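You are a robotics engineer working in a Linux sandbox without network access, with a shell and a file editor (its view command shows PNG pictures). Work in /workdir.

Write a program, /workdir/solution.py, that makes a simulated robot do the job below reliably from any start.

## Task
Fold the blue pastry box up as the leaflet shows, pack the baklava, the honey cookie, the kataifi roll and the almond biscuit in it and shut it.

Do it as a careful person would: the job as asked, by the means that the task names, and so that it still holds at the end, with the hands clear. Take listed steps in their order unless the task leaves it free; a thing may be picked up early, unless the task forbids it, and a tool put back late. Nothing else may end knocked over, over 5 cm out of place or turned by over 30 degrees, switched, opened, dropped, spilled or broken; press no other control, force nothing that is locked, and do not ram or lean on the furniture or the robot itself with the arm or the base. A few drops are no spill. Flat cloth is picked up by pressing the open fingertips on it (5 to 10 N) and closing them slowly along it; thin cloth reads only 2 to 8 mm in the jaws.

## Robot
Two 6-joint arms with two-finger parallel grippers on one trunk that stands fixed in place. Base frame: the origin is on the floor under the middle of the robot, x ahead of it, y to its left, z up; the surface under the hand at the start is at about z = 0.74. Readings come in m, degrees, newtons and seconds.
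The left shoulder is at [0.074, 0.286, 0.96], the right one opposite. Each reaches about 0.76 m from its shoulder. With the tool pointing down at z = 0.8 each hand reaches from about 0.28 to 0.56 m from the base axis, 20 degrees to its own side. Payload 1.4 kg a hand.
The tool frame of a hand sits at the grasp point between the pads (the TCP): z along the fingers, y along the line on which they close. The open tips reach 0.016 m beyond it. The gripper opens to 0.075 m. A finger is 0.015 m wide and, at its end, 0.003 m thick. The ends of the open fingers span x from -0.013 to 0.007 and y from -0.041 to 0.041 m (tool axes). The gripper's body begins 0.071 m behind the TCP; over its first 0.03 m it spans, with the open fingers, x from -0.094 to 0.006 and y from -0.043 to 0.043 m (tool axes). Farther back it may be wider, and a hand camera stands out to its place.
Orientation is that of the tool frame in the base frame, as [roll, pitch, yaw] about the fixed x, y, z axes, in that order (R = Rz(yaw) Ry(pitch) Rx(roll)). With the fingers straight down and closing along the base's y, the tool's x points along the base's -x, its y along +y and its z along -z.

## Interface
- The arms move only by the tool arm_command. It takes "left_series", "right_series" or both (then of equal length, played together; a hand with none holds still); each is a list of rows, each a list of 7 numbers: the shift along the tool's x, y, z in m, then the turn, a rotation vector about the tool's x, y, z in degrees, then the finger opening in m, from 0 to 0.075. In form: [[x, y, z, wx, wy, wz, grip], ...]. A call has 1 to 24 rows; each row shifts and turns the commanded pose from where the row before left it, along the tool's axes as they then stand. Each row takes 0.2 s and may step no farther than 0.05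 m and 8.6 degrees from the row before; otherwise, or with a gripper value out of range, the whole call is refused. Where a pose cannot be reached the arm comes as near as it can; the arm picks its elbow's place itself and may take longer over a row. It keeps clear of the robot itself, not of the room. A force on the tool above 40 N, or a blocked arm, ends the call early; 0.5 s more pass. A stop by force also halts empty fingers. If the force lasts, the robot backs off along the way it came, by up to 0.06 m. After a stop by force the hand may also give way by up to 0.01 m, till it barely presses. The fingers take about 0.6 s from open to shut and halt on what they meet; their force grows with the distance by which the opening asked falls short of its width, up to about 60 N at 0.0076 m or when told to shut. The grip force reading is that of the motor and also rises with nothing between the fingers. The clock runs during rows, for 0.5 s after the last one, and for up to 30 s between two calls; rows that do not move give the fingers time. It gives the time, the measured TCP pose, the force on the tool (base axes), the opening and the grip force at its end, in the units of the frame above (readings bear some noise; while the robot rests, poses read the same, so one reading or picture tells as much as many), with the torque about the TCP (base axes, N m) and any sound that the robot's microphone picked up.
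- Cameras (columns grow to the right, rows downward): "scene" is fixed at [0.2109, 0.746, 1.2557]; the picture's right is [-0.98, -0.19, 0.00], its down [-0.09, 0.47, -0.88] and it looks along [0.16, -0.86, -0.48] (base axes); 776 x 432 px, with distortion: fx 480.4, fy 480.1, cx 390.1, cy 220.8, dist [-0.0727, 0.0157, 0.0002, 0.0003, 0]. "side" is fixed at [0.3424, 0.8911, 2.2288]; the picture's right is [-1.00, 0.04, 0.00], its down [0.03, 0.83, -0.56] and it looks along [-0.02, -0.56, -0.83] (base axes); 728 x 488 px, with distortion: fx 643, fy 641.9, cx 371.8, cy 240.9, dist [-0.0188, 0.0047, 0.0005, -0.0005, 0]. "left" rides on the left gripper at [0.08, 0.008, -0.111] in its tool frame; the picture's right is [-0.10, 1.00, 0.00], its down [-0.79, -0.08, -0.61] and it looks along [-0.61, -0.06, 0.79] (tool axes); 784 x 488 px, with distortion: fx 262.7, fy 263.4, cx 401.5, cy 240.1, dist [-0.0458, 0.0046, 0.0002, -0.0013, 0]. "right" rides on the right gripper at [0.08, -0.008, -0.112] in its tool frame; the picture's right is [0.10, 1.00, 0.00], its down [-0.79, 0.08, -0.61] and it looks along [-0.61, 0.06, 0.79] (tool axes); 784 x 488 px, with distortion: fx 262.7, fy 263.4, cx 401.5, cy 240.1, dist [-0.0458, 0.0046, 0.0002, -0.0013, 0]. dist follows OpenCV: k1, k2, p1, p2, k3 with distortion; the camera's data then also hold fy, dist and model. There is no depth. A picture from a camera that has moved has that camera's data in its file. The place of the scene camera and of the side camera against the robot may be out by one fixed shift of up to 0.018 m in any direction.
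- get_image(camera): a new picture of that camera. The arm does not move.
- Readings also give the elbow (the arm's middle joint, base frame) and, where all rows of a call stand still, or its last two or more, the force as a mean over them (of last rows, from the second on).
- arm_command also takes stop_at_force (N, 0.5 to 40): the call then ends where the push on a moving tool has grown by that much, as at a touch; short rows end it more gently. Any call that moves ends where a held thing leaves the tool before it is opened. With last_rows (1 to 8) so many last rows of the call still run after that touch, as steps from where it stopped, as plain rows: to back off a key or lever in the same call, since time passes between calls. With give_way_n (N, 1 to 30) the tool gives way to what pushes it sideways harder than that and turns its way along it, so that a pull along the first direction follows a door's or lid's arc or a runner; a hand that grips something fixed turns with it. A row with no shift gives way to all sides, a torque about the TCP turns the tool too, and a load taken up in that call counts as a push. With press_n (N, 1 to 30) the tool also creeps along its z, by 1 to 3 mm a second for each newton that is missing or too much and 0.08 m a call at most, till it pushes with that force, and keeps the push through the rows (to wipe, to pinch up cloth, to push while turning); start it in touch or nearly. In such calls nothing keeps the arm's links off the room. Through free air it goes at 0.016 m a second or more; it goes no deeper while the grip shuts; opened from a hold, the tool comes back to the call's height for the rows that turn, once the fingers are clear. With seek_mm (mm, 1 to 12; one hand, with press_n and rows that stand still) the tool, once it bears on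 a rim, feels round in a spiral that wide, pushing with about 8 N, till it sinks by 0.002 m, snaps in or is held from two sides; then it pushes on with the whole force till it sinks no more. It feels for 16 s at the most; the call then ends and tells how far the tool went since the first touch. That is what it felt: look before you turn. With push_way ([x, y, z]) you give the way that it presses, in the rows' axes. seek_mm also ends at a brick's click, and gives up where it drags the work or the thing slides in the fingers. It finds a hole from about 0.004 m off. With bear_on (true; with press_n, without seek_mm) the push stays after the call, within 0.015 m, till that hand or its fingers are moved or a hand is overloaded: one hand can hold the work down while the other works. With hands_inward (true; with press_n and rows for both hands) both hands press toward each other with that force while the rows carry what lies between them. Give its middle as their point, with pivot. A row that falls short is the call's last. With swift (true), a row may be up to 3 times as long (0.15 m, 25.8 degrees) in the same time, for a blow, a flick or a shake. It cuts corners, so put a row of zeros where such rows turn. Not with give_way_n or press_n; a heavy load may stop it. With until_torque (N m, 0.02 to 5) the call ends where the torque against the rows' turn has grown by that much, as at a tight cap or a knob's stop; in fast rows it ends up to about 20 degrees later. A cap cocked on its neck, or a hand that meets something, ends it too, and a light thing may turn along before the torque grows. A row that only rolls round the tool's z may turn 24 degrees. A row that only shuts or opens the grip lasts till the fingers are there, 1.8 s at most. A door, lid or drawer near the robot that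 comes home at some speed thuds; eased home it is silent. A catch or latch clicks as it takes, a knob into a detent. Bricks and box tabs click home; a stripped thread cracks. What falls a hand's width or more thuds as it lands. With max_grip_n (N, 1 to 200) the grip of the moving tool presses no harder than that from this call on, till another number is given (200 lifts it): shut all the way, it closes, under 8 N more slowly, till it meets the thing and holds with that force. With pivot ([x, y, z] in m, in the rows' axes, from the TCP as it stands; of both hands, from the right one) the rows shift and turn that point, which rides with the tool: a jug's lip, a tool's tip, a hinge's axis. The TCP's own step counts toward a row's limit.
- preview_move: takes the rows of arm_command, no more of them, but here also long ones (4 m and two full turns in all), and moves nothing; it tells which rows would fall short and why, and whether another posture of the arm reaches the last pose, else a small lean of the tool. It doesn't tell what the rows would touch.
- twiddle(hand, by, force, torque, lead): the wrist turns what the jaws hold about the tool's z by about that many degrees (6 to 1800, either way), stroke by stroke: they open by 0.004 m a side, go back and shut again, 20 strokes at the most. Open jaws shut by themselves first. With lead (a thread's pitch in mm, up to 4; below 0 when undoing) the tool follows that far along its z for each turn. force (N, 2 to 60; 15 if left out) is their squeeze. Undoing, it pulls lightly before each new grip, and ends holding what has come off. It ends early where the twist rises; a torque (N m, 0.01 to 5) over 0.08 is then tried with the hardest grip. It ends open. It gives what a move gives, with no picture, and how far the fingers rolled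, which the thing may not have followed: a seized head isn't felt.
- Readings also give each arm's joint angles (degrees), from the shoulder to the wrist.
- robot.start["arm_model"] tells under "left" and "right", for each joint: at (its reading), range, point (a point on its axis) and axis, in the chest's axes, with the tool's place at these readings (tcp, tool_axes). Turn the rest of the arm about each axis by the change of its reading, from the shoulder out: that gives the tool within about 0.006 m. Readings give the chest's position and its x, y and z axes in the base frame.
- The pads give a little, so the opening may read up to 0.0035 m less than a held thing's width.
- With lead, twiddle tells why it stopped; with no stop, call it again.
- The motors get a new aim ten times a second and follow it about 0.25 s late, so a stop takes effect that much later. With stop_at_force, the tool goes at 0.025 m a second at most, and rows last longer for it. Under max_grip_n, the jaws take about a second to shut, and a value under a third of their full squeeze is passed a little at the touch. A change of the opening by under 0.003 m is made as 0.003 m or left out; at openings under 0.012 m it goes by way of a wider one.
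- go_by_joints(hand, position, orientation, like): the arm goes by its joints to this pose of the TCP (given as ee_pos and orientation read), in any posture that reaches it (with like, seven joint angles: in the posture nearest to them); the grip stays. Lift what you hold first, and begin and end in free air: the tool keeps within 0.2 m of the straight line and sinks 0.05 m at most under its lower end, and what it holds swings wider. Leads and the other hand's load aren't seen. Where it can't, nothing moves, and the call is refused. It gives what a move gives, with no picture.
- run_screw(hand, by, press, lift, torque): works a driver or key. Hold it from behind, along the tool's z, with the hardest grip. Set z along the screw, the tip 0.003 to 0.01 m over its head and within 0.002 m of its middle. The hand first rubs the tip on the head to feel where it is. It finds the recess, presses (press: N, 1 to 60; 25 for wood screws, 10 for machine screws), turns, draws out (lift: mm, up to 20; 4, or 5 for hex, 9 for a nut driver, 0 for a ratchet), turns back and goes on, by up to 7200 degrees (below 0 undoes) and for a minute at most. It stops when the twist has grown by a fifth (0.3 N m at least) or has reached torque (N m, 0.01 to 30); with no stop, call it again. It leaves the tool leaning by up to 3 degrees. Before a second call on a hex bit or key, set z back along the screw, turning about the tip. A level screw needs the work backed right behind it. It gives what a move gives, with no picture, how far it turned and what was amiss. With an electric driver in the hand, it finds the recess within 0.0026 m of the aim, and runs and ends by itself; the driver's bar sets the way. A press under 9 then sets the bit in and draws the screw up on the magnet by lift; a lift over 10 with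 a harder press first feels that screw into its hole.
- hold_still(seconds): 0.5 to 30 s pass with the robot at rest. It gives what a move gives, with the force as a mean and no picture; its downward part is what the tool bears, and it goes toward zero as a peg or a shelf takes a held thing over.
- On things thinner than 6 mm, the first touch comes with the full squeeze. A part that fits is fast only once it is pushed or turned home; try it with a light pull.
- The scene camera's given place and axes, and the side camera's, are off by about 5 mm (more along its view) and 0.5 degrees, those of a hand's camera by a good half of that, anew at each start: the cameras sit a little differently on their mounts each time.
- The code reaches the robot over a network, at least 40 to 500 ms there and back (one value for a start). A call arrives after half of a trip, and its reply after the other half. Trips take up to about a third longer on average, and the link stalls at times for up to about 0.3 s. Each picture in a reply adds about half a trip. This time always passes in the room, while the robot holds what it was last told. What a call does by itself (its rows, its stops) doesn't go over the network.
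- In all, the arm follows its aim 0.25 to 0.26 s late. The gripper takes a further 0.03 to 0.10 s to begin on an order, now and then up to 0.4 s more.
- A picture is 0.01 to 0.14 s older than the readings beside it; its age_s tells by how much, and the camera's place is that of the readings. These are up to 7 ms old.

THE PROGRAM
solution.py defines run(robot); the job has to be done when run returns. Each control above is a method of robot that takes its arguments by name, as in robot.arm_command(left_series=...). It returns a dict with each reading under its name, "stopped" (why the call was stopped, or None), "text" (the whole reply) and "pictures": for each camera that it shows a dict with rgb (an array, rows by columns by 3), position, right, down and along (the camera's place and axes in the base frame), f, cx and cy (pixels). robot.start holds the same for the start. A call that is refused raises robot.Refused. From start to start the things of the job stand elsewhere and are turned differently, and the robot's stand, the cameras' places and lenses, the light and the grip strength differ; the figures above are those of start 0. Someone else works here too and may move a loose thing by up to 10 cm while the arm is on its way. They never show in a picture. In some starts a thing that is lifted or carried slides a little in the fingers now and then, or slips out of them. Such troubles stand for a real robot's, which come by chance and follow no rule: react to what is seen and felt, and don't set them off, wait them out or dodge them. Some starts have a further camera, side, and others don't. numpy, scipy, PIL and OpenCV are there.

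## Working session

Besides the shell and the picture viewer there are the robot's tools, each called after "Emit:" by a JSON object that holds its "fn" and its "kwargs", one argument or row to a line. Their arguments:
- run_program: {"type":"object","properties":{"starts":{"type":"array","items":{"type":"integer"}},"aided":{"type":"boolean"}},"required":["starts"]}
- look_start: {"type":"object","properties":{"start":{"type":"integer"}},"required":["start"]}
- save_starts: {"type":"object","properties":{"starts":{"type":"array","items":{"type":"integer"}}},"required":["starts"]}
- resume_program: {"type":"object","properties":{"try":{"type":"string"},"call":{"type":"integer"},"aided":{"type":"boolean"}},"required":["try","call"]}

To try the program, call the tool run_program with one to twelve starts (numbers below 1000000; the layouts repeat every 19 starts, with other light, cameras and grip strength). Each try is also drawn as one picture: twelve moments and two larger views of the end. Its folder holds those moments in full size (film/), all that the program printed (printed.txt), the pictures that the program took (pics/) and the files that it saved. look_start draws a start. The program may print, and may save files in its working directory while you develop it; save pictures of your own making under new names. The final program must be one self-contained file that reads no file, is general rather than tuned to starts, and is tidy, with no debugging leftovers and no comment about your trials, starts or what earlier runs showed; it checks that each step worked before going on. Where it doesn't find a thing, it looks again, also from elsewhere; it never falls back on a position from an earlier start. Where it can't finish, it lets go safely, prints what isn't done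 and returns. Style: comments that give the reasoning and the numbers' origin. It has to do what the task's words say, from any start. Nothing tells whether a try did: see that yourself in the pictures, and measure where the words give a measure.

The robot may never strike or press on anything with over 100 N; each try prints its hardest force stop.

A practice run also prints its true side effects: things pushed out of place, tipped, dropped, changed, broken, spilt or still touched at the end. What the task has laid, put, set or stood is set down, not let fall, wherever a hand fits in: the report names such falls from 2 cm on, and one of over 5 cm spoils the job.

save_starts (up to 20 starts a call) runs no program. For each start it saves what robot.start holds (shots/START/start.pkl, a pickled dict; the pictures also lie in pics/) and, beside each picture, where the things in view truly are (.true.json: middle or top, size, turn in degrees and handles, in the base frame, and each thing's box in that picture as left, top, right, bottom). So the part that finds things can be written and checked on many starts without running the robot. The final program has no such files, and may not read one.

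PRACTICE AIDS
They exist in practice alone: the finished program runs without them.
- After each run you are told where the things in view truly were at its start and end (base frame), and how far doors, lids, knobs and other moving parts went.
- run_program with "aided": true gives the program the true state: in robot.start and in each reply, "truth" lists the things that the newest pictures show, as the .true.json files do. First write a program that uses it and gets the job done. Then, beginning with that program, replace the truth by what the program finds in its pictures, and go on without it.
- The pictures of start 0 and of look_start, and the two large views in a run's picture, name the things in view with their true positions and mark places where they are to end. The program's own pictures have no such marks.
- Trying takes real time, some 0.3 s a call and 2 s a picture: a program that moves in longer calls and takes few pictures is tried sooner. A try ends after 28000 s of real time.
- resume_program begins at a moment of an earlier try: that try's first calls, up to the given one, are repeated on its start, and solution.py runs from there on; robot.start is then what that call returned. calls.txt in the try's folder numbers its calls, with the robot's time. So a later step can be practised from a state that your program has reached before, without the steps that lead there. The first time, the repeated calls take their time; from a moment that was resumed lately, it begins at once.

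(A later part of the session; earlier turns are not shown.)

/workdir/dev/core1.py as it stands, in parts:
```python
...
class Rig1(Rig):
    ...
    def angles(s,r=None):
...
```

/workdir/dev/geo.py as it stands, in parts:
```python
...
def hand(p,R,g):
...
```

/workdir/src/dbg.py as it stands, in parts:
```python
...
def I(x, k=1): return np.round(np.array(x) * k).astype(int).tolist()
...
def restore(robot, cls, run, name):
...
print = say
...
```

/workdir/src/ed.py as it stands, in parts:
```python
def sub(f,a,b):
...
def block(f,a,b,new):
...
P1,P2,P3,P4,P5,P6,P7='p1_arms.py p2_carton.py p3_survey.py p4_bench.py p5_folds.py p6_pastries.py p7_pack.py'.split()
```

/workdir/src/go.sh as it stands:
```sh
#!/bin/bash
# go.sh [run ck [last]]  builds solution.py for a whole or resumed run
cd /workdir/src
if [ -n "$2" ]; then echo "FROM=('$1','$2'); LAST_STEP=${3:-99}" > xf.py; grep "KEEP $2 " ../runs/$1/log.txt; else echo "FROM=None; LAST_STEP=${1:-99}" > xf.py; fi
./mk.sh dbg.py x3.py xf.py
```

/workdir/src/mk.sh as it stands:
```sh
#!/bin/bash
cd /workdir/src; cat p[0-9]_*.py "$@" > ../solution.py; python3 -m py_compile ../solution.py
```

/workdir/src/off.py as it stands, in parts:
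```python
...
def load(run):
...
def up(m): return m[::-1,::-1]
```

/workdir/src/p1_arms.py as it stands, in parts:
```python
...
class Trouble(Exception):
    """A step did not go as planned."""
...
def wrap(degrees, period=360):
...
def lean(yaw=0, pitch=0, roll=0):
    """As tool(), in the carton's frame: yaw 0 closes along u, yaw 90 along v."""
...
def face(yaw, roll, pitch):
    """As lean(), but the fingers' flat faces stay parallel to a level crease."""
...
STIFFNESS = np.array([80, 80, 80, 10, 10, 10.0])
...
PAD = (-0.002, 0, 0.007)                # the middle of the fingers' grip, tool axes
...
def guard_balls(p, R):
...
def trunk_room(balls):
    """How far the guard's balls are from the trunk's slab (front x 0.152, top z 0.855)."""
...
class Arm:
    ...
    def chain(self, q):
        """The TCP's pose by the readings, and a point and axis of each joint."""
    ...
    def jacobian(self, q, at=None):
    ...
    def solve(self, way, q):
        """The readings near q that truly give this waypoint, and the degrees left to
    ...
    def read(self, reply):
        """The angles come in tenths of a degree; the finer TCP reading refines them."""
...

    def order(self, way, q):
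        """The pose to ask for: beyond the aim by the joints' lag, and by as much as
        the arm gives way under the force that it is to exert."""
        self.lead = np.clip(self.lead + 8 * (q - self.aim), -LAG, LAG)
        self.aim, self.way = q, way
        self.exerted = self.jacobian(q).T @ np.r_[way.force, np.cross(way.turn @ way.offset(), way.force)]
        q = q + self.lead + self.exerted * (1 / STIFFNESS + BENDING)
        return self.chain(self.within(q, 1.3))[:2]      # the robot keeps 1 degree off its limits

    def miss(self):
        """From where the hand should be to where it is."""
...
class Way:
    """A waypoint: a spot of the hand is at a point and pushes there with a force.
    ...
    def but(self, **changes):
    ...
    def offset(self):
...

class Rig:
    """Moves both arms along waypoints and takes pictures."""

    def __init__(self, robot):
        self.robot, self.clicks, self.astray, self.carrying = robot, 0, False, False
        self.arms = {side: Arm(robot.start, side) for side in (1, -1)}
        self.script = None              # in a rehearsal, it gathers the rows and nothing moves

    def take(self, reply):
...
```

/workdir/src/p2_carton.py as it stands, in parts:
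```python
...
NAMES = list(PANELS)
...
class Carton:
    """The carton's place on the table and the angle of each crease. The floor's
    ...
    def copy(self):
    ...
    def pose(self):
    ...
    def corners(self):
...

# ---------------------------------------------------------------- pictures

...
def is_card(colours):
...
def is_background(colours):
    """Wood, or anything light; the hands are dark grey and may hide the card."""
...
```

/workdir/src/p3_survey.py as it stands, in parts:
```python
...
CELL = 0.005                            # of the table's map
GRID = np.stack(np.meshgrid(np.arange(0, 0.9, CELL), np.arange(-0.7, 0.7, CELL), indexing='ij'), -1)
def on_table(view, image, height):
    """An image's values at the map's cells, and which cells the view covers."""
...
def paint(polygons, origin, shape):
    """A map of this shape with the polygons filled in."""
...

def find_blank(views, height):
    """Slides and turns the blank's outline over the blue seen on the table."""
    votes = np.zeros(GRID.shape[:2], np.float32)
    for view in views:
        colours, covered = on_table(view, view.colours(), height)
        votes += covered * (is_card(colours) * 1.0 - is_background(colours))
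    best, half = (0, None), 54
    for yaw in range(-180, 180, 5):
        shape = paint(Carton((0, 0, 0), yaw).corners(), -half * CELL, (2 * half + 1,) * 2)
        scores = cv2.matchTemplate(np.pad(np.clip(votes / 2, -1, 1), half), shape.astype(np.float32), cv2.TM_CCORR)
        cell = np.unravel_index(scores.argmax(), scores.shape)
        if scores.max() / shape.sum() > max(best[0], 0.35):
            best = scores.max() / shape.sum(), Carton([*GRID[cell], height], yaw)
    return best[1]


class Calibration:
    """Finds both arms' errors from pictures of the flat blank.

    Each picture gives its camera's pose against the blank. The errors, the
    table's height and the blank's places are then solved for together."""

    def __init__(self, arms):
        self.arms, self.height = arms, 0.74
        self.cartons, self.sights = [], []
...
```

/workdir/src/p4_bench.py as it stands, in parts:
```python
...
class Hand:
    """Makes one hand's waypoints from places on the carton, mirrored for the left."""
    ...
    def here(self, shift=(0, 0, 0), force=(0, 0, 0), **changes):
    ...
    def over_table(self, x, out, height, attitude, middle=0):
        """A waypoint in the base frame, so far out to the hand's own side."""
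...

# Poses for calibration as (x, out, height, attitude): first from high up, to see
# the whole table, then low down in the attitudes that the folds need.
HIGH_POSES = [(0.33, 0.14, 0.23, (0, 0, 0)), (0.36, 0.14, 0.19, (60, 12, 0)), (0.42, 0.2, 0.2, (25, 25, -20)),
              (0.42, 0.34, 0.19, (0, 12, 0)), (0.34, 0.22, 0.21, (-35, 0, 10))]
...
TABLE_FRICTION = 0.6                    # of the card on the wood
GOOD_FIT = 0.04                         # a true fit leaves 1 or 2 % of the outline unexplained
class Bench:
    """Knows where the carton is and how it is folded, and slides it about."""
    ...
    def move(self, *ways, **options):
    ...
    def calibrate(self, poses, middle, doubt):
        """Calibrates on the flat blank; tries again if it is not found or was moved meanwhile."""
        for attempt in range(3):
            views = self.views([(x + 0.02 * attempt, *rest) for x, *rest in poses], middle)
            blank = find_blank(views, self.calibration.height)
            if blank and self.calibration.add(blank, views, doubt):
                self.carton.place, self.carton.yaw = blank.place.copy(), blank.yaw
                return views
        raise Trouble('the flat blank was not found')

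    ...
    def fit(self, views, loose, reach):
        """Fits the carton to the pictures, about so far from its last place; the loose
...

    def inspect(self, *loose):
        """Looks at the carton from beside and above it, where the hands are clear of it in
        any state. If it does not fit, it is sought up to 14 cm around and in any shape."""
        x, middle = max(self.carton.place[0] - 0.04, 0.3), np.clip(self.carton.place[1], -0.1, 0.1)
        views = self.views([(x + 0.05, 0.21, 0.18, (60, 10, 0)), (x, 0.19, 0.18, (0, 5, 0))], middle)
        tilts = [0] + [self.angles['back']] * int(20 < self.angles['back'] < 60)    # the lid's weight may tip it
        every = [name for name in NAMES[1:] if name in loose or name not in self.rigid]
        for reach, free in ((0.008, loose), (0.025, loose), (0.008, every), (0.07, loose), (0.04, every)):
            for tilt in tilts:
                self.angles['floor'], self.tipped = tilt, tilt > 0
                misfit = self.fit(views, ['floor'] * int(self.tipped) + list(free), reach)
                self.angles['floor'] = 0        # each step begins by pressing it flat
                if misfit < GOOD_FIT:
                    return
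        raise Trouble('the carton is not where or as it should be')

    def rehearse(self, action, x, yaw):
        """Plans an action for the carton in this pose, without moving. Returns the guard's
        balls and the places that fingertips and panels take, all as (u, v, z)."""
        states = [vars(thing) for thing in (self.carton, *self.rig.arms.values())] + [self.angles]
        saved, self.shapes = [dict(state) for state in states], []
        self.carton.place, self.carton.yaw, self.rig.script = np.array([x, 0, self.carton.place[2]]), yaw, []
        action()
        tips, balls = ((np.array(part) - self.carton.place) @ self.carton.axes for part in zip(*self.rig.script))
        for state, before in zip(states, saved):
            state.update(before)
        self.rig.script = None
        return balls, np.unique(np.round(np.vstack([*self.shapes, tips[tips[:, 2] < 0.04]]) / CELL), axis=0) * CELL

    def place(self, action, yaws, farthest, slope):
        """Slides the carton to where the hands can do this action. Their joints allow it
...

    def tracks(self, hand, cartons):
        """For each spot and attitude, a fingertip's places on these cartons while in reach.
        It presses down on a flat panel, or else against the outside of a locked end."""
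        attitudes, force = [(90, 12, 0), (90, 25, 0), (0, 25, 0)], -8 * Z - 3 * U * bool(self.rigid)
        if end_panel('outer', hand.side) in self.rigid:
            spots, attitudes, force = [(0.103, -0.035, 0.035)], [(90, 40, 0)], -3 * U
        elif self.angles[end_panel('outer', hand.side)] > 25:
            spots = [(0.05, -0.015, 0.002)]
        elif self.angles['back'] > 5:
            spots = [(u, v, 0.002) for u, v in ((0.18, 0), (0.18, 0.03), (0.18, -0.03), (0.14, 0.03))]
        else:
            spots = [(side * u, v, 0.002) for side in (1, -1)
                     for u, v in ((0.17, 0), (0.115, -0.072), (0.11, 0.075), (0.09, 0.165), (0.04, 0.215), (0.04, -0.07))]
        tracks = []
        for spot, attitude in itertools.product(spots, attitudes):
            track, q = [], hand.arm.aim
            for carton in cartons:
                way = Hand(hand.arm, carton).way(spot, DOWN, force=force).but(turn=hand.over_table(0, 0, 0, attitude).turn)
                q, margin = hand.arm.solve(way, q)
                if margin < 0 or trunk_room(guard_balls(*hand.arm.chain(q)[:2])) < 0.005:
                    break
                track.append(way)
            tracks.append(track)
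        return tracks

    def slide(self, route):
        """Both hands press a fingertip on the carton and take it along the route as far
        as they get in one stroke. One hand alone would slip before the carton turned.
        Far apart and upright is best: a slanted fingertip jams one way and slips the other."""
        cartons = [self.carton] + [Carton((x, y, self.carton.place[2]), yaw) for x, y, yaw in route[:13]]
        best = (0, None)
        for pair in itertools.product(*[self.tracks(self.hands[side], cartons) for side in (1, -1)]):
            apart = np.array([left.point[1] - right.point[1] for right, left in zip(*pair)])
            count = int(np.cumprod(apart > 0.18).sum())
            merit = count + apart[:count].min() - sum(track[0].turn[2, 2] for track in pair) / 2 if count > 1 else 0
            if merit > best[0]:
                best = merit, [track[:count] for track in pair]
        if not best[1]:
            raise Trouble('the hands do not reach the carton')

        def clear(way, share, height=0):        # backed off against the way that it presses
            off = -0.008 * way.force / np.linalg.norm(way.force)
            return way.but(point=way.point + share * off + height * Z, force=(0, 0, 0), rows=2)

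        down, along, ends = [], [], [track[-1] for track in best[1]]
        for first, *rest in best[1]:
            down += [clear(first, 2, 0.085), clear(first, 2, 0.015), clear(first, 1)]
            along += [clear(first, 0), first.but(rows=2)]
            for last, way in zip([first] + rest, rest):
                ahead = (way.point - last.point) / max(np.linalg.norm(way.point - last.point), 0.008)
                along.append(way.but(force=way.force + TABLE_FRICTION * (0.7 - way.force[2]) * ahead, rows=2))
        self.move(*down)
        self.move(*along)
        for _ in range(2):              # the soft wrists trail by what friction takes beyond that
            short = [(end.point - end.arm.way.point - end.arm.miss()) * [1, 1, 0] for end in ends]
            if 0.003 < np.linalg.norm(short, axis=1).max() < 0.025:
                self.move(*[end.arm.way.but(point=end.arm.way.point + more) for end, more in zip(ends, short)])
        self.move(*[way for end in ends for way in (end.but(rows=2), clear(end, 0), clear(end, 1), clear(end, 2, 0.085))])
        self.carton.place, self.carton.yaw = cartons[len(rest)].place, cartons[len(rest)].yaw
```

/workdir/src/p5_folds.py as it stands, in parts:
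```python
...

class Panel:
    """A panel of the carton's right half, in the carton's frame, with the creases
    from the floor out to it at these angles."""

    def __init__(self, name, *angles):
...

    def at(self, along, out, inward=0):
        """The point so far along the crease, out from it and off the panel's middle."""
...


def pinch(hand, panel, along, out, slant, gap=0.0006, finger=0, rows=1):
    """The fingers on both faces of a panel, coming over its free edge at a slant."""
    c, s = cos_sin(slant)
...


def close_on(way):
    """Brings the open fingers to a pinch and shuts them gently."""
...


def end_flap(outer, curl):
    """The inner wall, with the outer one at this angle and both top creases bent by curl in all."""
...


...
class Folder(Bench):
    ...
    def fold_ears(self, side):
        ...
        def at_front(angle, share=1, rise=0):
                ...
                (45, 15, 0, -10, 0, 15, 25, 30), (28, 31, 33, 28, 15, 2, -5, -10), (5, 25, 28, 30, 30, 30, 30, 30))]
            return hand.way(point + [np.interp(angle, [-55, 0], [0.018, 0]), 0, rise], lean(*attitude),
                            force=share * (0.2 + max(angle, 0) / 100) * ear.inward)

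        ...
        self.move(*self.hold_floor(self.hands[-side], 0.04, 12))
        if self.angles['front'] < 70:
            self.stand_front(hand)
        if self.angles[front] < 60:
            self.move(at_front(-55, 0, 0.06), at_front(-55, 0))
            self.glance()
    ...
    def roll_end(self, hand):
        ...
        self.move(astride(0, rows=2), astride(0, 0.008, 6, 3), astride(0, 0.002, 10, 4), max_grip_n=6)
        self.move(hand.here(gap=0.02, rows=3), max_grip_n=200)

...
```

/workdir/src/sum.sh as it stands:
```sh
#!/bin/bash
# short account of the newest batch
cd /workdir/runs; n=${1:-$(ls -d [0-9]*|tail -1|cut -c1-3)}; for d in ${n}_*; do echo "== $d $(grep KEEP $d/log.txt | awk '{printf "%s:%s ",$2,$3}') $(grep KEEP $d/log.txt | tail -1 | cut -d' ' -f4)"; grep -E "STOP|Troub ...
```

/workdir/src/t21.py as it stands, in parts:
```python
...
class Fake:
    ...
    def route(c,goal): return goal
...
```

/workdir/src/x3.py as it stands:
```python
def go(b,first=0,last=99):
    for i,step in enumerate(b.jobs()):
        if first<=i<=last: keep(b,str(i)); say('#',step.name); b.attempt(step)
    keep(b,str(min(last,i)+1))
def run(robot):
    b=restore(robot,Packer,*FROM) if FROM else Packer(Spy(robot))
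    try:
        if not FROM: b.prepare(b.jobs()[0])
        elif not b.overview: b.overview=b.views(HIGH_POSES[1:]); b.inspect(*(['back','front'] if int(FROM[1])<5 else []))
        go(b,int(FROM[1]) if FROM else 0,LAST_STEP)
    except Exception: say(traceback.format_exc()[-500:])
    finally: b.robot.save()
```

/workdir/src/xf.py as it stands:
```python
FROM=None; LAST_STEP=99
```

```bash
cd /workdir/src && cat ed.py && cp p[0-9]_*.py ../bak/ && cat > e.py <<'E'
from ed import *
s=open(P5).read(); a=s.index('class Panel:'); b=s.index('def pinch('); panel=s[a:b]; open(P5,'w').write(s[:a]+s[b:])
sub(P2,'# ---------------------------------------------------------------- pictures',panel+'# ---------------------------------------------------------------- pictures')
s=open(P5).read(); a=s.index('def close_on('); b=s.index('def end_flap('); part=s[a:b]; open(P5,'w').write(s[:a]+s[b:])
sub(P4,'# Poses for calibration as',part+'# Poses for calibration as')
sub(P1,'''    def order(self, way, q):''','''    def torques(self, way, q):
        """What the joints have to give for this waypoint's force."""
        return self.jacobian(q).T @ np.r_[way.force, np.cross(way.turn @ way.offset(), way.force)]

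    def order(self, way, q):''')
sub(P1,'''        self.aim, self.way = q, way
        self.exerted = self.jacobian(q).T @ np.r_[way.force, np.cross(way.turn @ way.offset(), way.force)]
''','''        self.aim, self.way, self.exerted = q, way, self.torques(way, q)
''')
sub(P1,'''class Rig:''','''def in_reach(ways):
    """The leading ones of these waypoints that the hand reaches clear of the trunk, and by
    how much at least it would sink below them if its push met nothing."""
    arm, q, sink = ways[0].arm, ways[0].arm.aim, [1]
    for way in ways:
        q, margin = arm.solve(way, q)
        p, R = arm.chain(q)[:2]
        if margin < 0 or trunk_room(guard_balls(p, R)) < 0.005:
            break
        sink.append((p - arm.chain(q + arm.torques(way, q) / STIFFNESS)[0])[2])
    return ways[:len(sink) - 1], min(sink)


class Rig:''')
s=open(P4).read(); s=s[:s.index('    def tracks(self')]+'''    def slide(self, route):
        """Takes the carton along the route as far as the hands get in one stroke."""
        cartons = [self.carton] + [Carton((x, y, self.carton.place[2]), yaw) for x, y, yaw in route[:13]]
        reached = self.angles['front'] > 65 and self.draw(cartons) or not self.rigid and self.drag(cartons)
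        if not reached:
            raise Trouble('the hands do not reach the carton')
        self.carton.place, self.carton.yaw = cartons[reached].place, cartons[reached].yaw

    def draw(self, cartons):
        """One hand pinches the standing front wall, above the pastries' level, and draws the
        carton by it. Returns the index of the pose that it got to."""
        wall, tracks = Panel('front', self.angles['front']), []
        for side, pitch in itertools.product((1, -1), (30, 15)):
            turn = face(90, self.angles['front'] - 90, pitch)
            tracks.append(in_reach([Hand(self.rig.arms[side], carton).way(wall.at(0.045, 0.041), turn, 0.0006, spot=PAD, rows=2)
                                    for carton in cartons])[0])
        track = max(tracks, key=len)
        if len(track) < 2:
            return 0

        def above(way, height):
            return way.but(point=way.point - height * way.turn[:, 2], gap=0.022, rows=1)

        self.move(above(track[0], 0.1), above(track[0], 0.03), track[0].but(gap=0.022), *close_on(track[0])[1:])
        self.move(*track[1:], track[-1].but(rows=1))
        self.move(track[-1].but(gap=0.022, rows=3), above(track[-1], 0.1))
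        return len(track) - 1

    def tracks(self, hand, cartons):
        """For each spot on the flat panels, a fingertip's waypoints on these cartons, and their
        merit. Pushed ahead of its wrist, a fingertip jams or loses hold; so the hand leans
        outward as far as it takes for the push to aim 16 mm below the table."""
        spots = [(0.18, 0), (0.18, 0.03), (0.18, -0.03), (0.14, 0.03)]
        if self.angles['back'] < 5:
            spots = [(side * u, v) for side in (1, -1)
                     for u, v in ((0.17, 0), (0.115, -0.072), (0.11, 0.075), (0.09, 0.165), (0.04, 0.215), (0.04, -0.07))]
        for u, v in spots:
            points = np.array([carton.place + carton.axes @ (hand.side * u, v, 0.002) for carton in cartons])
            shifts = np.diff(points, axis=0, prepend=points[:1])
            forces = 8 * (TABLE_FRICTION * shifts / np.maximum(np.linalg.norm(shifts, axis=1), 0.008)[:, None] - Z)
            for roll in (0, 12, 24):
                turn = hand.over_table(0, 0, 0, (90, 12, roll)).turn
                track, sink = in_reach([Way(hand.arm, point, turn, 0, force=force, rows=2) for point, force in zip(points, forces)])
                yield track, 400 * min(sink, 0.016) - 0.01 * roll

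    def drag(self, cartons):
        """Both hands press a fingertip on the flat panels and drag them; one alone would
        slip before the carton turned. Returns the index of the pose that they got to."""
        best = (0, [])
        for (right, one), (left, other) in itertools.product(*[self.tracks(self.hands[side], cartons) for side in (1, -1)]):
            apart = np.array([b.point[1] - a.point[1] for a, b in zip(right, left)])
            count = int(np.cumprod(apart > 0.18).sum())
            if count > 1 and count + apart[:count].min() + one + other > best[0]:
                best = count + apart[:count].min() + one + other, [right[:count], left[:count]]
        if not best[1]:
            return 0

        def above(way, height):
            return way.but(point=way.point + height * Z, force=(0, 0, 0))

        firsts, ends = ([track[i] for track in best[1]] for i in (0, -1))
        self.move(*[above(first, height) for first in firsts for height in (0.1, 0.03, 0.008)])
        self.move(*[above(first, 0) for first in firsts], *best[1][0], *best[1][1])
        for _ in range(2):              # the soft wrists trail by what friction takes beyond that
            short = [(end.point - end.arm.way.point - end.arm.miss()) * [1, 1, 0] for end in ends]
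            if 0.003 < np.linalg.norm(short, axis=1).max() < 0.025:
                self.move(*[end.arm.way.but(point=end.arm.way.point + more) for end, more in zip(ends, short)])
        self.move(*[way for end in ends for way in (end, above(end, 0), above(end, 0.008), above(end, 0.1))])
        return len(best[1][0]) - 1
'''
open(P4,'w').write(s)
block(P4,'    def inspect(self','    def rehearse(','''    def inspect(self, *loose):
        """Looks at the carton from beside and above it, where the hands are clear of it in any
        state. If it does not fit, it is sought in any shape, and then anew from high up."""
        x, middle = max(self.carton.place[0] - 0.04, 0.3), np.clip(self.carton.place[1], -0.1, 0.1)
        tilts = [0] + [self.angles['back']] * int(20 < self.angles['back'] < 60)    # the lid's weight may tip it
        every = [name for name in NAMES[1:] if name in loose or name not in self.rigid]
        for poses in ([(x + 0.05, 0.21, 0.18, (60, 10, 0)), (x, 0.19, 0.18, (0, 5, 0))], HIGH_POSES[:3]):
            views = self.views(poses, middle)
            found = len(poses) > 2 and find_carton(views, self.carton, 80)
            if found:
                self.carton.place, self.carton.yaw = found.place, found.yaw
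            for (reach, free), tilt in itertools.product(((0.008, loose), (0.025, loose), (0.008, every), (0.04, every)), tilts):
                self.angles['floor'], self.tipped = tilt, tilt > 0
                misfit = self.fit(views, ['floor'] * int(self.tipped) + list(free), reach)
                self.angles['floor'] = 0        # each step begins by pressing it flat
                if misfit < GOOD_FIT:
                    return
        raise Trouble('the carton is not where or as it should be')

''')
block(P3,'def find_blank(','class Calibration','''def find_carton(views, known, turn):
    """Slides the known carton's outline over the blue seen on the table, turned by up to so much."""
    votes, height = np.zeros(GRID.shape[:2], np.float32), known.place[2]
    for view in views:
        colours, covered = on_table(view, view.colours(), height)
        votes += covered * (is_card(colours) * 1.0 - is_background(colours))
    best, half = (0, None), 54
    for yaw in known.yaw + np.arange(-turn, turn, 5):
        shape = paint(Carton((0, 0, 0), yaw, known.angles).corners(), -half * CELL, (2 * half + 1,) * 2)
        scores = cv2.matchTemplate(np.pad(np.clip(votes / 2, -1, 1), half), shape.astype(np.float32), cv2.TM_CCORR)
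        cell = np.unravel_index(scores.argmax(), scores.shape)
        if scores.max() / shape.sum() > max(best[0], 0.35):
            best = scores.max() / shape.sum(), Carton([*GRID[cell], height], wrap(yaw))
    return best[1]


''')
sub(P4,'find_blank(views, self.calibration.height)','find_carton(views, Carton((0, 0, self.calibration.height), 0), 180)')
sub(P5,'''            return hand.way(point + [np.interp(angle, [-55, 0], [0.018, 0]), 0, rise], lean(*attitude),
                            force=share''','''            point = np.maximum(point, (-1, -1, 0.006)) + [np.interp(angle, [-55, 0], [0.018, 0]), 0, rise]
            return hand.way(point, lean(*attitude), force=share''')
sub(P5,"self.move(at_front(-55, 0, 0.06), at_front(-55, 0))","self.move(at_front(-55, 0, 0.06), at_front(-55, 0, 0.008), at_front(-55, 0))")
sub(P5,"if self.angles['front'] < 70:\n            self.stand_front","if self.angles['front'] < 78:\n            self.stand_front")
sub(P5,"self.move(hand.here(gap=0.02, rows=3), max_grip_n=200)","self.move(hand.here(rows=2), hand.here(gap=0.02, rows=3), max_grip_n=200)")
E
python3 e.py && cat > t22.py <<'E'
exec(open('/workdir/src/off.py').read())
class Fake:
    Refused=ValueError; start=pickle.load(open('/workdir/shots/18/start.pkl','rb'))
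def show(b,goal):
    W=[]; b.move=lambda *w,**k:(W.append(w),Bench.move(b,*w,**k))
    r=b.table.route(b.carton,np.array(goal)); c0=b.carton.copy(); t=time.time(); b.slide(r)
    print('  ',len(r),I(c0.pose()*[1e3,1e3,1]),I(b.carton.pose()*[1e3,1e3,1]),[(w.arm.name[0],I((w.point-c0.place)@c0.axes,1e3),I(np.degrees(np.arcsin(-w.turn[0,2])))) for w in W[0][2::3]],round(time.time()-t,1)); return len(r)
for run,ck,goal in (('090_start4','1',(0.33,0,40)),('090_start4','2',(0.34,-0.05,5)),('090_start0','1',(0.35,-0.01,35)),('090_start0','5',(0.39,-0.06,0)),('090_start4','13',(0.39,0.02,0))):
    b=restore(Fake,Packer,run,ck); b.rig.script=[]
    if ck=='13': b.carton.place[0]=0.29
    print(run,ck); show(b,goal)
for s in (0,1,2,4,6,7,11,12,13,5):
    b=restore(Fake,Packer,'090_start18','0'); b.rig.script=[]; b.table.room[:]=1
    t=[t for t in json.load(open(glob.glob('/workdir/shots/%d/pics/*scene.true.json'%s)[0])) if t['name']=='blue pastry box'][0] if 0 else None
    f=glob.glob('/workdir/shots/%d/**/*scene*.true.json'%s,recursive=True)[0]; j=json.load(open(f)); j=j if isinstance(j,list) else j.get('things',j)
    t=[t for t in j if t['name']=='blue pastry box'][0]; b.carton.place[:2]=t['centre'][:2]; b.carton.yaw=wrap(t['yaw']+90); print('start',s)
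    for k in range(5):
        show(b,(0.39 if s not in(0,1,4) else 0.29,0,0))
        if abs(b.carton.yaw)<3 and abs(b.carton.place[1])<0.01: break
E
python3 t22.py
```

```text
def sub(f,a,b):
    s=open(f).read(); assert s.count(a)==1,(f,a[:60],s.count(a)); open(f,'w').write(s.replace(a,b))
def block(f,a,b,new):
    s=open(f).read(); i=s.index(a); j=s.index(b,i+1) if b else len(s); open(f,'w').write(s[:i]+new+s[j:])
P1,P2,P3,P4,P5,P6,P7='p1_arms.py p2_carton.py p3_survey.py p4_bench.py p5_folds.py p6_pastries.py p7_pack.py'.split()
090_start4 1
   8 [279, 2, 0] [320, 0, 35] [('r', [180, 0, 10], 24), ('l', [-180, 30, 10], 0)] 0.6
090_start4 2
   11 [335, 0, 41] [340, -50, 5] [('r', [45, -55, 42], 17)] 0.1
090_start0 1
   7 [276, -64, 0] [350, -10, 35] [('r', [180, 0, 10], 24), ('l', [-140, 30, 10], 24)] 0.5
090_start0 5
   3 [363, -42, 2] [390, -60, 0] [('r', [45, -54, 42], 1)] 0.1
090_start4 13
   10 [290, 4, -5] [390, 20, 0] [('r', [45, -54, 42], -3)] 0.1
start 0
   11 [270, -106, -1] [290, 0, 0] [('r', [110, 75, 10], 24), ('l', [-90, 165, 10], 0)] 1.2
start 1
   12 [255, 116, -26] [290, 0, 0] [('r', [110, 75, 10], 24), ('l', [-110, 75, 10], 24)] 1.3
start 2
   30 [499, 70, 151] [390, 0, 85] [('r', [-40, -70, 10], 0), ('l', [90, 165, 10], 12)] 1.8
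   17 [390, 0, 85] [390, 0, 25] [('r', [170, 0, 10], 0), ('l', [-90, 165, 10], 12)] 1.8
   5 [390, 0, 25] [390, 0, 0] [('r', [170, 0, 10], 0), ('l', [-90, 165, 10], 0)] 1.1
start 4
   6 [271, 35, 28] [290, 0, 0] [('r', [110, 75, 10], 0), ('l', [-110, 75, 10], 24)] 1.0
start 6
   31 [348, 141, -157] [390, 10, -90] [('r', [-90, 165, 10], 12), ('l', [40, -70, 10], 24)] 1.3
   18 [390, 10, -90] [390, 0, -25] [('r', [90, 165, 10], 12), ('l', [-40, -70, 10], 0)] 1.7
   5 [390, 0, -25] [390, 0, 0] [('r', [170, 0, 10], 24), ('l', [-110, 75, 10], 0)] 1.2
start 7
   32 [431, -13, -161] [390, 0, -100] [('r', [-90, 165, 10], 24), ('l', [40, -70, 10], 0)] 1.7
   20 [390, 0, -100] [390, 0, -40] [('r', [90, 165, 10], 24), ('l', [-40, -70, 10], 0)] 1.8
   8 [390, 0, -40] [390, 0, 0] [('r', [170, 0, 10], 24), ('l', [-40, -70, 10], 24)] 1.5
start 11
   31 [373, 66, 153] [390, 0, 90] [('r', [-40, -70, 10], 0), ('l', [90, 165, 10], 12)] 1.6
   18 [390, 0, 90] [390, 0, 25] [('r', [115, -72, 10], 0), ('l', [-90, 165, 10], 12)] 1.8
   5 [390, 0, 25] [390, 0, 0] [('r', [170, 0, 10], 0), ('l', [-90, 165, 10], 0)] 1.1
start 12
   33 [355, -88, 163] [390, 0, 105] [('r', [-40, -70, 10], 24), ('l', [90, 165, 10], 24)] 1.6
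   21 [390, 0, 105] [390, 0, 45] [('r', [40, -70, 10], 0), ('l', [-90, 165, 10], 24)] 2.0
   9 [390, 0, 45] [390, 0, 0] [('r', [170, 0, 10], 0), ('l', [-170, 0, 10], 24)] 1.6
start 13
   34 [529, -63, -171] [410, 0, -110] [('r', [-90, 165, 10], 24), ('l', [170, 0, 10], 0)] 1.6
   22 [410, 0, -110] [390, 0, -45] [('r', [90, 165, 10], 24), ('l', [40, -70, 10], 24)] 1.9
   9 [390, 0, -45] [390, 0, 0] [('r', [170, 0, 10], 24), ('l', [-40, -70, 10], 24)] 1.5
start 5
   7 [398, -65, 17] [390, 0, 0] [('r', [110, 75, 10], 0), ('l', [-90, 165, 10], 0)] 1.3
```

```bash
cd /workdir/src && ./go.sh
```

```text
(no output)
```

Emit:
{"fn": "run_program", "kwargs": {
  "starts": [2,6,1,4],
  "aided": true
}}

```text
start 2: the program ran to its end; ended at 763 s after 454 calls; force stops 0; side effects: none; picture: runs/091_start2/film.png
truly, at the start (base frame, m): blue pastry box middle [0.499, 0.07, 0.741], turned 61.0 degrees; baklava middle [0.477, 0.363, 0.759], turned 100.0 degrees; blue pastry box inside top [0.496, 0.072, 0.742], turned 61.0 degrees; honey cookie middle [0.401, 0.355, 0.759], turned 93.0 degrees; kataifi roll middle [0.619, -0.4, 0.759], turned 131.0 degrees; almond biscuit middle [0.566, -0.455, 0.759], turned 138.0 degrees; blue pastry box lid middle [0.363, 0.145, 0.741], turned to -0.0 degrees (shut 90.0, open 0.0); blue pastry box tuck flap middle [0.298, 0.181, 0.741], turned to -0.0 degrees (shut 90.0, open 0.0); blue pastry box left lid wing middle [0.307, 0.049, 0.741], turned to 0.0 degrees (shut 90.0, open 0.0); blue pastry box back wall middle [0.43, 0.108, 0.741], turned to -0.0 degrees (shut 90.0, open 0.0); blue pastry box left back ear middle [0.373, 0.001, 0.741], turned to 0.0 degrees (shut 90.0, open 0.0); blue pastry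 box right lid wing middle [0.414, 0.243, 0.741], turned to 0.0 degrees (shut 90.0, open 0.0); blue pastry box right back ear middle [0.491, 0.213, 0.741], turned to 0.0 degrees (shut 90.0, open 0.0); blue pastry box left outer wall middle [0.438, -0.04, 0.741], turned to 0.0 degrees (shut 90.0, open 0.0); blue pastry box left wall top middle [0.425, -0.064, 0.741], turned to 0.0 degrees (shut 90.0, open 0.0); blue pastry box left inner wall middle [0.412, -0.088, 0.741], turned to 0.0 degrees (shut 90.0, open 0.0)
truly, at the end (base frame, m): blue pastry box middle [0.401, -0.002, 0.741], turned -86.0 degrees; baklava middle [0.418, 0.025, 0.756], turned 3.0 degrees; blue pastry box inside top [0.405, -0.002, 0.742], turned -86.0 degrees; honey cookie middle [0.382, 0.064, 0.756], turned 4.0 degrees; kataifi roll middle [0.421, -0.018, 0.756], turned 175.0 degrees; almond biscuit middle [0.386, -0.066, 0.756], turned -176.0 degrees; blue pastry box right wall top middle [0.408, -0.1, 0.791], turned to 89.7 degrees (shut 90.0, open 0.0); blue pastry box left wall top middle [0.395, 0.097, 0.791], turned to 90.8 degrees (shut 90.0, open 0.0); blue pastry box right front ear middle [0.377, -0.102, 0.765], turned to 89.5 degrees (shut 90.0, open 0.0); blue pastry box right outer wall middle [0.408, -0.103, 0.766], turned to 89.5 degrees (shut 90.0, open 0.0); blue pastry box right lid wing middle [0.406, -0.092, 0.771], turned to 98.3 degrees (shut 90.0, open 0.0); blue pastry box right inner wall middle [0.408, -0.097, 0.767], turned to 89.5 degrees (shut 90.0, open 0.0); blue pastry box left outer wall middle [0.394, 0.099, 0.766], turned to 89.5 degrees (shut 90.0, open 0.0); blue pastry box left front ear middle [0.364, 0.094, 0.765], turned to 89.9 degrees (shut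 90.0, open 0.0); blue pastry box left lid wing middle [0.394, 0.088, 0.771], turned to 98.3 degrees (shut 90.0, open 0.0); blue pastry box left inner wall middle [0.395, 0.094, 0.766], turned to 89.3 degrees (shut 90.0, open 0.0)
truly, parts that move: blue pastry box lid turns from 90 (shut) to 0 (open) degrees: -0 at the start, -55.9 to 90.9 on the way, 90.9 at the end; blue pastry box tuck flap turns from 90 (shut) to 0 (open) degrees: -0 at the start, -1.4 to 119 on the way, 88.6 at the end; blue pastry box left lid wing turns from 90 (shut) to 0 (open) degrees: 0 at the start, 0 to 172 on the way, 98.3 at the end; blue pastry box back wall turns from 90 (shut) to 0 (open) degrees: -0 at the start, -0.1 to 91.5 on the way, 91.4 at the end; blue pastry box left back ear turns from 90 (shut) to 0 (open) degrees: 0 at the start, 0 to 172 on the way, 90 at the end; blue pastry box right lid wing turns from 90 (shut) to 0 (open) degrees: 0 at the start, -1.5 to 172 on the way, 98.3 at the end; blue pastry box right back ear turns from 90 (shut) to 0 (open) degrees: 0 at the start, 0 to 172 on the way, 89.5 at the end; blue pastry box left outer wall turns from 90 (shut) to 0 (open) degrees: 0 at the start, -0.2 to 90.5 on the way, 89.5 at the end

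start 6: the program ran to its end; ended at 770 s after 452 calls; force stops 0; side effects: none; picture: runs/091_start6/film.png
truly, at the start (base frame, m): blue pastry box middle [0.348, 0.141, 0.741], turned 113.0 degrees; baklava middle [0.407, 0.396, 0.759], turned 42.0 degrees; blue pastry box inside top [0.344, 0.14, 0.742], turned 113.0 degrees; honey cookie middle [0.36, 0.456, 0.759], turned 35.0 degrees; kataifi roll middle [0.497, -0.289, 0.759], turned 119.0 degrees; almond biscuit middle [0.434, -0.332, 0.759], turned 126.0 degrees; blue pastry box right front ear middle [0.371, 0.283, 0.741], turned to -0.0 degrees (shut 90.0, open 0.0); blue pastry box right outer wall middle [0.298, 0.257, 0.741], turned to 0.0 degrees (shut 90.0, open 0.0); blue pastry box right wall top middle [0.288, 0.282, 0.741], turned to 0.0 degrees (shut 90.0, open 0.0); blue pastry box right inner wall middle [0.277, 0.307, 0.741], turned to 0.0 degrees (shut 90.0, open 0.0); blue pastry box front wall middle [0.42, 0.172, 0.741], turned to 0.0 degrees (shut 90.0, open 0.0); blue pastry box right back ear middle [0.229, 0.222, 0.741], turned to 0.0 degrees (shut 90.0, open 0.0); blue pastry box back wall middle [0.276, 0.11, 0.741], turned to -0.0 degrees (shut 90.0, open 0.0); oblong sweet dish middle [0.383, 0.426, 0.745], turned 38.0 degrees; blue pastry box right lid wing middle [0.159, 0.181, 0.741], turned to 0.0 degrees (shut 90.0, open 0.0); blue pastry box lid middle [0.205, 0.08, 0.741], turned to -0.0 degrees (shut 90.0, open 0.0)
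truly, at the end (base frame, m): blue pastry box middle [0.401, 0.002, 0.741], turned -91.0 degrees; baklava middle [0.417, 0.022, 0.756], turned -2.0 degrees; blue pastry box inside top [0.405, 0.002, 0.742], turned -91.0 degrees; honey cookie middle [0.389, 0.067, 0.756], turned 0.0 degrees; kataifi roll middle [0.417, -0.021, 0.756], turned 179.0 degrees; almond biscuit middle [0.389, -0.06, 0.756], turned -179.0 degrees; blue pastry box right wall top middle [0.399, -0.096, 0.791], turned to 90.6 degrees (shut 90.0, open 0.0); blue pastry box left wall top middle [0.402, 0.101, 0.791], turned to 90.0 degrees (shut 90.0, open 0.0); blue pastry box left front ear middle [0.371, 0.101, 0.765], turned to 90.0 degrees (shut 90.0, open 0.0); blue pastry box right outer wall middle [0.399, -0.099, 0.766], turned to 89.5 degrees (shut 90.0, open 0.0); blue pastry box left outer wall middle [0.402, 0.103, 0.766], turned to 89.5 degrees (shut 90.0, open 0.0); blue pastry box right lid wing middle [0.398, -0.088, 0.771], turned to 97.3 degrees (shut 90.0, open 0.0); blue pastry box right inner wall middle [0.399, -0.094, 0.766], turned to 88.6 degrees (shut 90.0, open 0.0); blue pastry box left lid wing middle [0.4, 0.092, 0.771], turned to 99.1 degrees (shut 90.0, open 0.0); blue pastry box left inner wall middle [0.402, 0.098, 0.766], turned to 89.5 degrees (shut 90.0, open 0.0); blue pastry box right back ear middle [0.429, -0.097, 0.764], turned to 89.5 degrees (shut 90.0, open 0.0)
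truly, parts that move: blue pastry box right front ear turns from 90 (shut) to 0 (open) degrees: -0 at the start, -27.8 to 172 on the way, 89.5 at the end; blue pastry box right outer wall turns from 90 (shut) to 0 (open) degrees: 0 at the start, 0 to 90.5 on the way, 89.5 at the end; blue pastry box right wall top turns from 90 (shut) to 0 (open) degrees: 0 at the start, -0.2 to 102.4 on the way, 90.6 at the end; blue pastry box right inner wall turns from 90 (shut) to 0 (open) degrees: 0 at the start, 0 to 106.8 on the way, 88.6 at the end; blue pastry box front wall turns from 90 (shut) to 0 (open) degrees: 0 at the start, 0 to 150.1 on the way, 89.1 at the end; blue pastry box right back ear turns from 90 (shut) to 0 (open) degrees: 0 at the start, 0 to 172 on the way, 89.5 at the end; blue pastry box back wall turns from 90 (shut) to 0 (open) degrees: -0 at the start, -0.1 to 91.5 on the way, 91.4 at the end; blue pastry box right lid wing turns from 90 (shut) to 0 (open) degrees: 0 at the start, -1.1 to 172 on the way, 97.3 at the end

start 1: the program ran to its end; ended at 743 s after 476 calls; force stops 0; side effects: none; picture: runs/091_start1/film.png
truly, at the start (base frame, m): blue pastry box middle [0.255, 0.116, 0.741], turned -116.0 degrees; baklava middle [0.353, 0.498, 0.759], turned 115.0 degrees; blue pastry box inside top [0.259, 0.114, 0.742], turned -116.0 degrees; honey cookie middle [0.282, 0.47, 0.759], turned 108.0 degrees; kataifi roll middle [0.235, -0.262, 0.759], turned -152.0 degrees; almond biscuit middle [0.276, -0.326, 0.759], turned -145.0 degrees; blue pastry box left inner wall middle [0.335, 0.277, 0.741], turned to 0.0 degrees (shut 90.0, open 0.0); blue pastry box left wall top middle [0.323, 0.253, 0.741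], turned to 0.0 degrees (shut 90.0, open 0.0); blue pastry box left outer wall middle [0.311, 0.229, 0.741], turned to 0.0 degrees (shut 90.0, open 0.0); blue pastry box left front ear middle [0.24, 0.259, 0.741], turned to -0.0 degrees (shut 90.0, open 0.0); oblong sweet dish middle [0.256, -0.294, 0.745], turned -147.0 degrees; blue pastry box left back ear middle [0.378, 0.191, 0.741], turned to 0.0 degrees (shut 90.0, open 0.0); blue pastry box front wall middle [0.185, 0.151, 0.741], turned to 0.0 degrees (shut 90.0, open 0.0); blue pastry box left lid wing middle [0.446, 0.145, 0.741], turned to 0.0 degrees (shut 90.0, open 0.0); oblong sweet dish middle [0.317, 0.484, 0.745], turned 111.0 degrees; blue pastry box back wall middle [0.325, 0.081, 0.741], turned to -0.0 degrees (shut 90.0, open 0.0)
truly, at the end (base frame, m): blue pastry box middle [0.389, -0.004, 0.741], turned -91.0 degrees; baklava middle [0.405, 0.015, 0.756], turned -1.0 degrees; blue pastry box inside top [0.393, -0.004, 0.742], turned -91.0 degrees; honey cookie middle [0.378, 0.058, 0.756], turned -1.0 degrees; kataifi roll middle [0.41, -0.026, 0.756], turned -180.0 degrees; almond biscuit middle [0.377, -0.067, 0.756], turned 180.0 degrees; blue pastry box right wall top middle [0.388, -0.103, 0.791], turned to 91.0 degrees (shut 90.0, open 0.0); blue pastry box left wall top middle [0.39, 0.095, 0.791], turned to 90.7 degrees (shut 90.0, open 0.0); blue pastry box right outer wall middle [0.388, -0.105, 0.766], turned to 89.5 degrees (shut 90.0, open 0.0); blue pastry box right lid wing middle [0.386, -0.095, 0.771], turned to 95.1 degrees (shut 90.0, open 0.0); blue pastry box left front ear middle [0.359, 0.095, 0.765], turned to 90.0 degrees (shut 90.0, open 0.0); blue pastry box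 right inner wall middle [0.388, -0.1, 0.766], turned to 88.1 degrees (shut 90.0, open 0.0); blue pastry box left outer wall middle [0.39, 0.097, 0.766], turned to 89.5 degrees (shut 90.0, open 0.0); blue pastry box left lid wing middle [0.388, 0.086, 0.771], turned to 98.1 degrees (shut 90.0, open 0.0); blue pastry box left inner wall middle [0.39, 0.092, 0.766], turned to 89.3 degrees (shut 90.0, open 0.0); blue pastry box right back ear middle [0.418, -0.103, 0.764], turned to 89.5 degrees (shut 90.0, open 0.0)
truly, parts that move: blue pastry box left inner wall turns from 90 (shut) to 0 (open) degrees: 0 at the start, 0 to 107.1 on the way, 89.3 at the end; blue pastry box left wall top turns from 90 (shut) to 0 (open) degrees: 0 at the start, 0 to 103.1 on the way, 90.7 at the end; blue pastry box left outer wall turns from 90 (shut) to 0 (open) degrees: 0 at the start, -0.1 to 90.5 on the way, 89.5 at the end; blue pastry box left front ear turns from 90 (shut) to 0 (open) degrees: -0 at the start, -29.9 to 172 on the way, 90 at the end; blue pastry box left back ear turns from 90 (shut) to 0 (open) degrees: 0 at the start, 0 to 172 on the way, 90 at the end; blue pastry box front wall turns from 90 (shut) to 0 (open) degrees: 0 at the start, 0 to 150.6 on the way, 89 at the end; blue pastry box left lid wing turns from 90 (shut) to 0 (open) degrees: 0 at the start, 0 to 172 on the way, 98.1 at the end; blue pastry box back wall turns from 90 (shut) to 0 (open) degrees: -0 at the start, -0 to 91.5 on the way, 91.5 at the end

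start 4: the program ran to its end; ended at 802 s after 510 calls; force stops 0; side effects: none; picture: runs/091_start4/film.png
truly, at the start (base frame, m): blue pastry box middle [0.271, 0.035, 0.741], turned -62.0 degrees; baklava middle [0.423, 0.322, 0.759], turned 22.0 degrees; blue pastry box inside top [0.274, 0.037, 0.742], turned -62.0 degrees; honey cookie middle [0.4, 0.395, 0.759], turned 15.0 degrees; kataifi roll middle [0.283, -0.375, 0.759], turned -153.0 degrees; almond biscuit middle [0.323, -0.439, 0.759], turned -146.0 degrees; blue pastry box left lid wing middle [0.358, 0.207, 0.741], turned to 0.0 degrees (shut 90.0, open 0.0); blue pastry box left back ear middle [0.281, 0.179, 0.741], turned to 0.0 degrees (shut 90.0, open 0.0); blue pastry box lid middle [0.408, 0.109, 0.741], turned to -0.0 degrees (shut 90.0, open 0.0); blue pastry box back wall middle [0.34, 0.072, 0.741], turned to -0.0 degrees (shut 90.0, open 0.0); blue pastry box tuck flap middle [0.474, 0.143, 0.741], turned to -0.0 degrees (shut 90.0, open 0.0); blue pastry box left outer wall middle [0.211, 0.146, 0.741], turned to 0.0 degrees (shut 90.0, open 0.0); blue pastry box left wall top middle [0.199, 0.171, 0.741], turned to 0.0 degrees (shut 90.0, open 0.0); blue pastry box right front ear middle [0.26, -0.108, 0.741], turned to -0.0 degrees (shut 90.0, open 0.0); blue pastry box left inner wall middle [0.186, 0.194, 0.741], turned to 0.0 degrees (shut 90.0, open 0.0); oblong sweet dish middle [0.411, 0.358, 0.745], turned 18.0 degrees
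truly, at the end (base frame, m): blue pastry box middle [0.368, -0.011, 0.741], turned -97.0 degrees; baklava middle [0.39, 0.01, 0.756], turned -8.0 degrees; blue pastry box inside top [0.372, -0.011, 0.742], turned -97.0 degrees; honey cookie middle [0.364, 0.055, 0.756], turned -7.0 degrees; kataifi roll middle [0.387, -0.037, 0.756], turned 174.0 degrees; almond biscuit middle [0.342, -0.073, 0.756], turned 173.0 degrees; blue pastry box right wall top middle [0.355, -0.109, 0.791], turned to 88.6 degrees (shut 90.0, open 0.0); blue pastry box left wall top middle [0.381, 0.087, 0.791], turned to 90.2 degrees (shut 90.0, open 0.0); blue pastry box left front ear middle [0.35, 0.091, 0.765], turned to 89.5 degrees (shut 90.0, open 0.0); blue pastry box right outer wall middle [0.355, -0.111, 0.766], turned to 89.5 degrees (shut 90.0, open 0.0); blue pastry box right lid wing middle [0.355, -0.1, 0.771], turned to 98.0 degrees (shut 90.0, open 0.0); blue pastry box right front ear middle [0.325, -0.105, 0.765], turned to 89.5 degrees (shut 90.0, open 0.0); blue pastry box left outer wall middle [0.381, 0.089, 0.766], turned to 89.5 degrees (shut 90.0, open 0.0); blue pastry box right inner wall middle [0.355, -0.106, 0.767], turned to 90.6 degrees (shut 90.0, open 0.0); blue pastry box left lid wing middle [0.378, 0.079, 0.771], turned to 97.5 degrees (shut 90.0, open 0.0); blue pastry box left inner wall middle [0.38, 0.084, 0.766], turned to 89.2 degrees (shut 90.0, open 0.0)
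truly, parts that move: blue pastry box left lid wing turns from 90 (shut) to 0 (open) degrees: 0 at the start, 0 to 171.2 on the way, 97.5 at the end; blue pastry box left back ear turns from 90 (shut) to 0 (open) degrees: 0 at the start, -0.2 to 172 on the way, 89.5 at the end; blue pastry box lid turns from 90 (shut) to 0 (open) degrees: -0 at the start, -56.3 to 90.9 on the way, 90.9 at the end; blue pastry box back wall turns from 90 (shut) to 0 (open) degrees: -0 at the start, -0 to 91.5 on the way, 91.4 at the end; blue pastry box tuck flap turns from 90 (shut) to 0 (open) degrees: -0 at the start, -0 to 115.3 on the way, 88.7 at the end; blue pastry box left outer wall turns from 90 (shut) to 0 (open) degrees: 0 at the start, -0.1 to 90.5 on the way, 89.5 at the end; blue pastry box left wall top turns from 90 (shut) to 0 (open) degrees: 0 at the start, 0 to 101.9 on the way, 90.2 at the end; blue pastry box right front ear turns from 90 (shut) to 0 (open) degrees: -0 at the start, -29.6 to 172 on the way, 89.5 at the end
```

```bash
cd /workdir/src && ./sum.sh; cd ../runs; for d in 091_*; do echo == $d; awk '/^ slid/{s=$0; getline; print s " ==>" substr($0,7,45)}' $d/log.txt | cut -c1-150; done
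```

```text
== 091_start1 0:63 1:98 2:145 3:188 4:220 5:255 6:284 7:304 8:324 9:342 10:362 11:406 12:426 13:456 14:476  t=743
Trouble: the honey cookie is not in the fingers
== 091_start2 0:75 1:110 2:133 3:165 4:198 5:233 6:262 7:282 8:302 9:320 10:350 11:370 12:414 13:434 14:454  t=762
 NOFIT2 138 m202/41 at [396, -6] 1.6 err [0, 0] -0.1  rfe-2/-25 lfe-1/-25
 NOFIT2 138 m200/40 at [396, -6] 1.6 err [0, 0] -0.1  rfe-2/-25 lfe-1/-25
  STOP 377 stopped in row 1 (right hand): the held thing left the tool; the commanded pose is now the measured one
Trouble: a move was stopped
== 091_start4 0:70 1:126 2:194 3:236 4:278 5:323 6:352 7:372 8:392 9:410 10:430 11:450 12:470 13:490 14:510  t=802
 NOFIT4 26 m547/81 at [260, -50] 0.0 err [-18, 4] 1.2  
 NOFIT4 26 m547/81 at [260, -50] 0.0 err [-18, 4] 1.2  
 NOFIT4 26 m546/81 at [260, -50] 0.0 err [-18, 4] 1.2  
 NOFIT4 26 m546/81 at [260, -50] 0.0 err [-18, 4] 1.2  
== 091_start6 0:75 1:110 2:156 3:198 4:230 5:265 6:294 7:314 8:334 9:352 10:372 11:392 12:412 13:432 14:452  t=770
== 091_start1
 slid 9 to [300, 30] 0.0 goal [300, 30, 0] ==> 28 m787/10 at [295, 34] -5.4 err [1, 0] -0.0
 slid 1 to [300, 30] 0.0 goal [300, 30, 0] ==> 39 m799/13 at [302, 30] 1.7 err [1, 1] 0.0  
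 slid 8 to [340, 0] 40.0 goal [340, 0, 40] ==> 110 m643/14 at [324, -6] 35.9 err [1, -1] 0.
 slid 2 to [340, 0] 40.0 goal [340, 0, 40] ==> 121 m668/10 at [348, -3] 39.0 err [1, 0] 0.4
 slid 8 to [370, 0] 0.0 goal [370, 0, 0] ==> 155 m718/18 at [374, 2] -0.2 err [1, -1] 0.2
== 091_start2
 slid 30 to [390, 0] 85.0 goal [390, 0, 0] ==> 28 m761/9 at [396, -2] 92.0 err [0, 0] -0.4 
 slid 18 to [390, 0] 25.0 goal [390, 0, 0] ==> 40 m837/11 at [389, -6] 29.8 err [0, 1] -0.0
 slid 6 to [390, 0] 0.0 goal [390, 0, 0] ==> 51 m834/18 at [389, -1] 0.6 err [0, 1] 0.0  
== 091_start4
 slid 11 to [260, -50] 0.0 goal [280, -70, 5] ==>4 26 m547/81 at [260, -50] 0.0 err [-18, 4] 1
 slid 6 to [280, 0] 0.0 goal [280, 0, 0] ==> 46 m774/15 at [287, 0] 3.5 err [1, 0] 0.1  
 slid 1 to [280, 0] 0.0 goal [280, 0, 0] ==> 81 m770/14 at [286, -3] 3.0 err [-1, 0] -0.1
 slid 1 to [280, 0] 0.0 goal [280, 0, 0] ==> 90 m775/14 at [280, 0] 0.4 err [0, 0] 0.1  
 slid 8 to [320, 0] 35.0 goal [310, 0, 40] ==> 137 m663/14 at [307, -3] 28.8 err [0, 0] 0.0
 slid 2 to [320, 0] 40.0 goal [320, 0, 40] ==> 148 m665/14 at [313, -2] 37.8 err [0, 0] 0.0
 slid 2 to [330, 0] 40.0 goal [330, 0, 40] ==> 159 m665/14 at [339, 1] 40.9 err [0, 0] 0.2 
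 slid 1 to [330, 0] 40.0 goal [330, 0, 40] ==> 170 m660/14 at [331, 0] 39.4 err [0, -1] 0.1
 slid 9 to [340, -50] 5.0 goal [340, -50, 5] ==> 204 m817/13 at [338, -51] 5.2 err [-1, -1] 0
 slid 5 to [350, 0] -5.0 goal [350, 0, -5] ==> 246 m871/11 at [352, 0] -5.2 err [-1, -1] 0.
 slid 1 to [360, 0] -5.0 goal [360, 0, -5] ==> 288 m915/9 at [359, -1] -4.9 err [-1, -1] -0
== 091_start6
 slid 31 to [350, 10] -90.0 goal [340, 0, 0] ==> 28 m744/7 at [345, 7] -92.4 err [0, 1] -0.0 
 slid 18 to [330, 0] -25.0 goal [340, 0, 0] ==> 40 m810/9 at [332, 5] -31.1 err [0, 1] 0.1  
 slid 6 to [340, 0] 0.0 goal [340, 0, 0] ==> 51 m846/13 at [344, 12] -3.9 err [0, 1] -0.3
 slid 6 to [370, 0] 25.0 goal [370, 0, 25] ==> 121 m703/11 at [359, 1] 20.4 err [0, 1] 0.2 
 slid 1 to [370, 0] 25.0 goal [370, 0, 25] ==> 132 m705/10 at [373, 1] 25.6 err [-1, 0] 0.3
 slid 5 to [390, 0] 0.0 goal [390, 0, 0] ==> 166 m744/16 at [391, 0] 0.0 err [-1, 0] 0.3 
```

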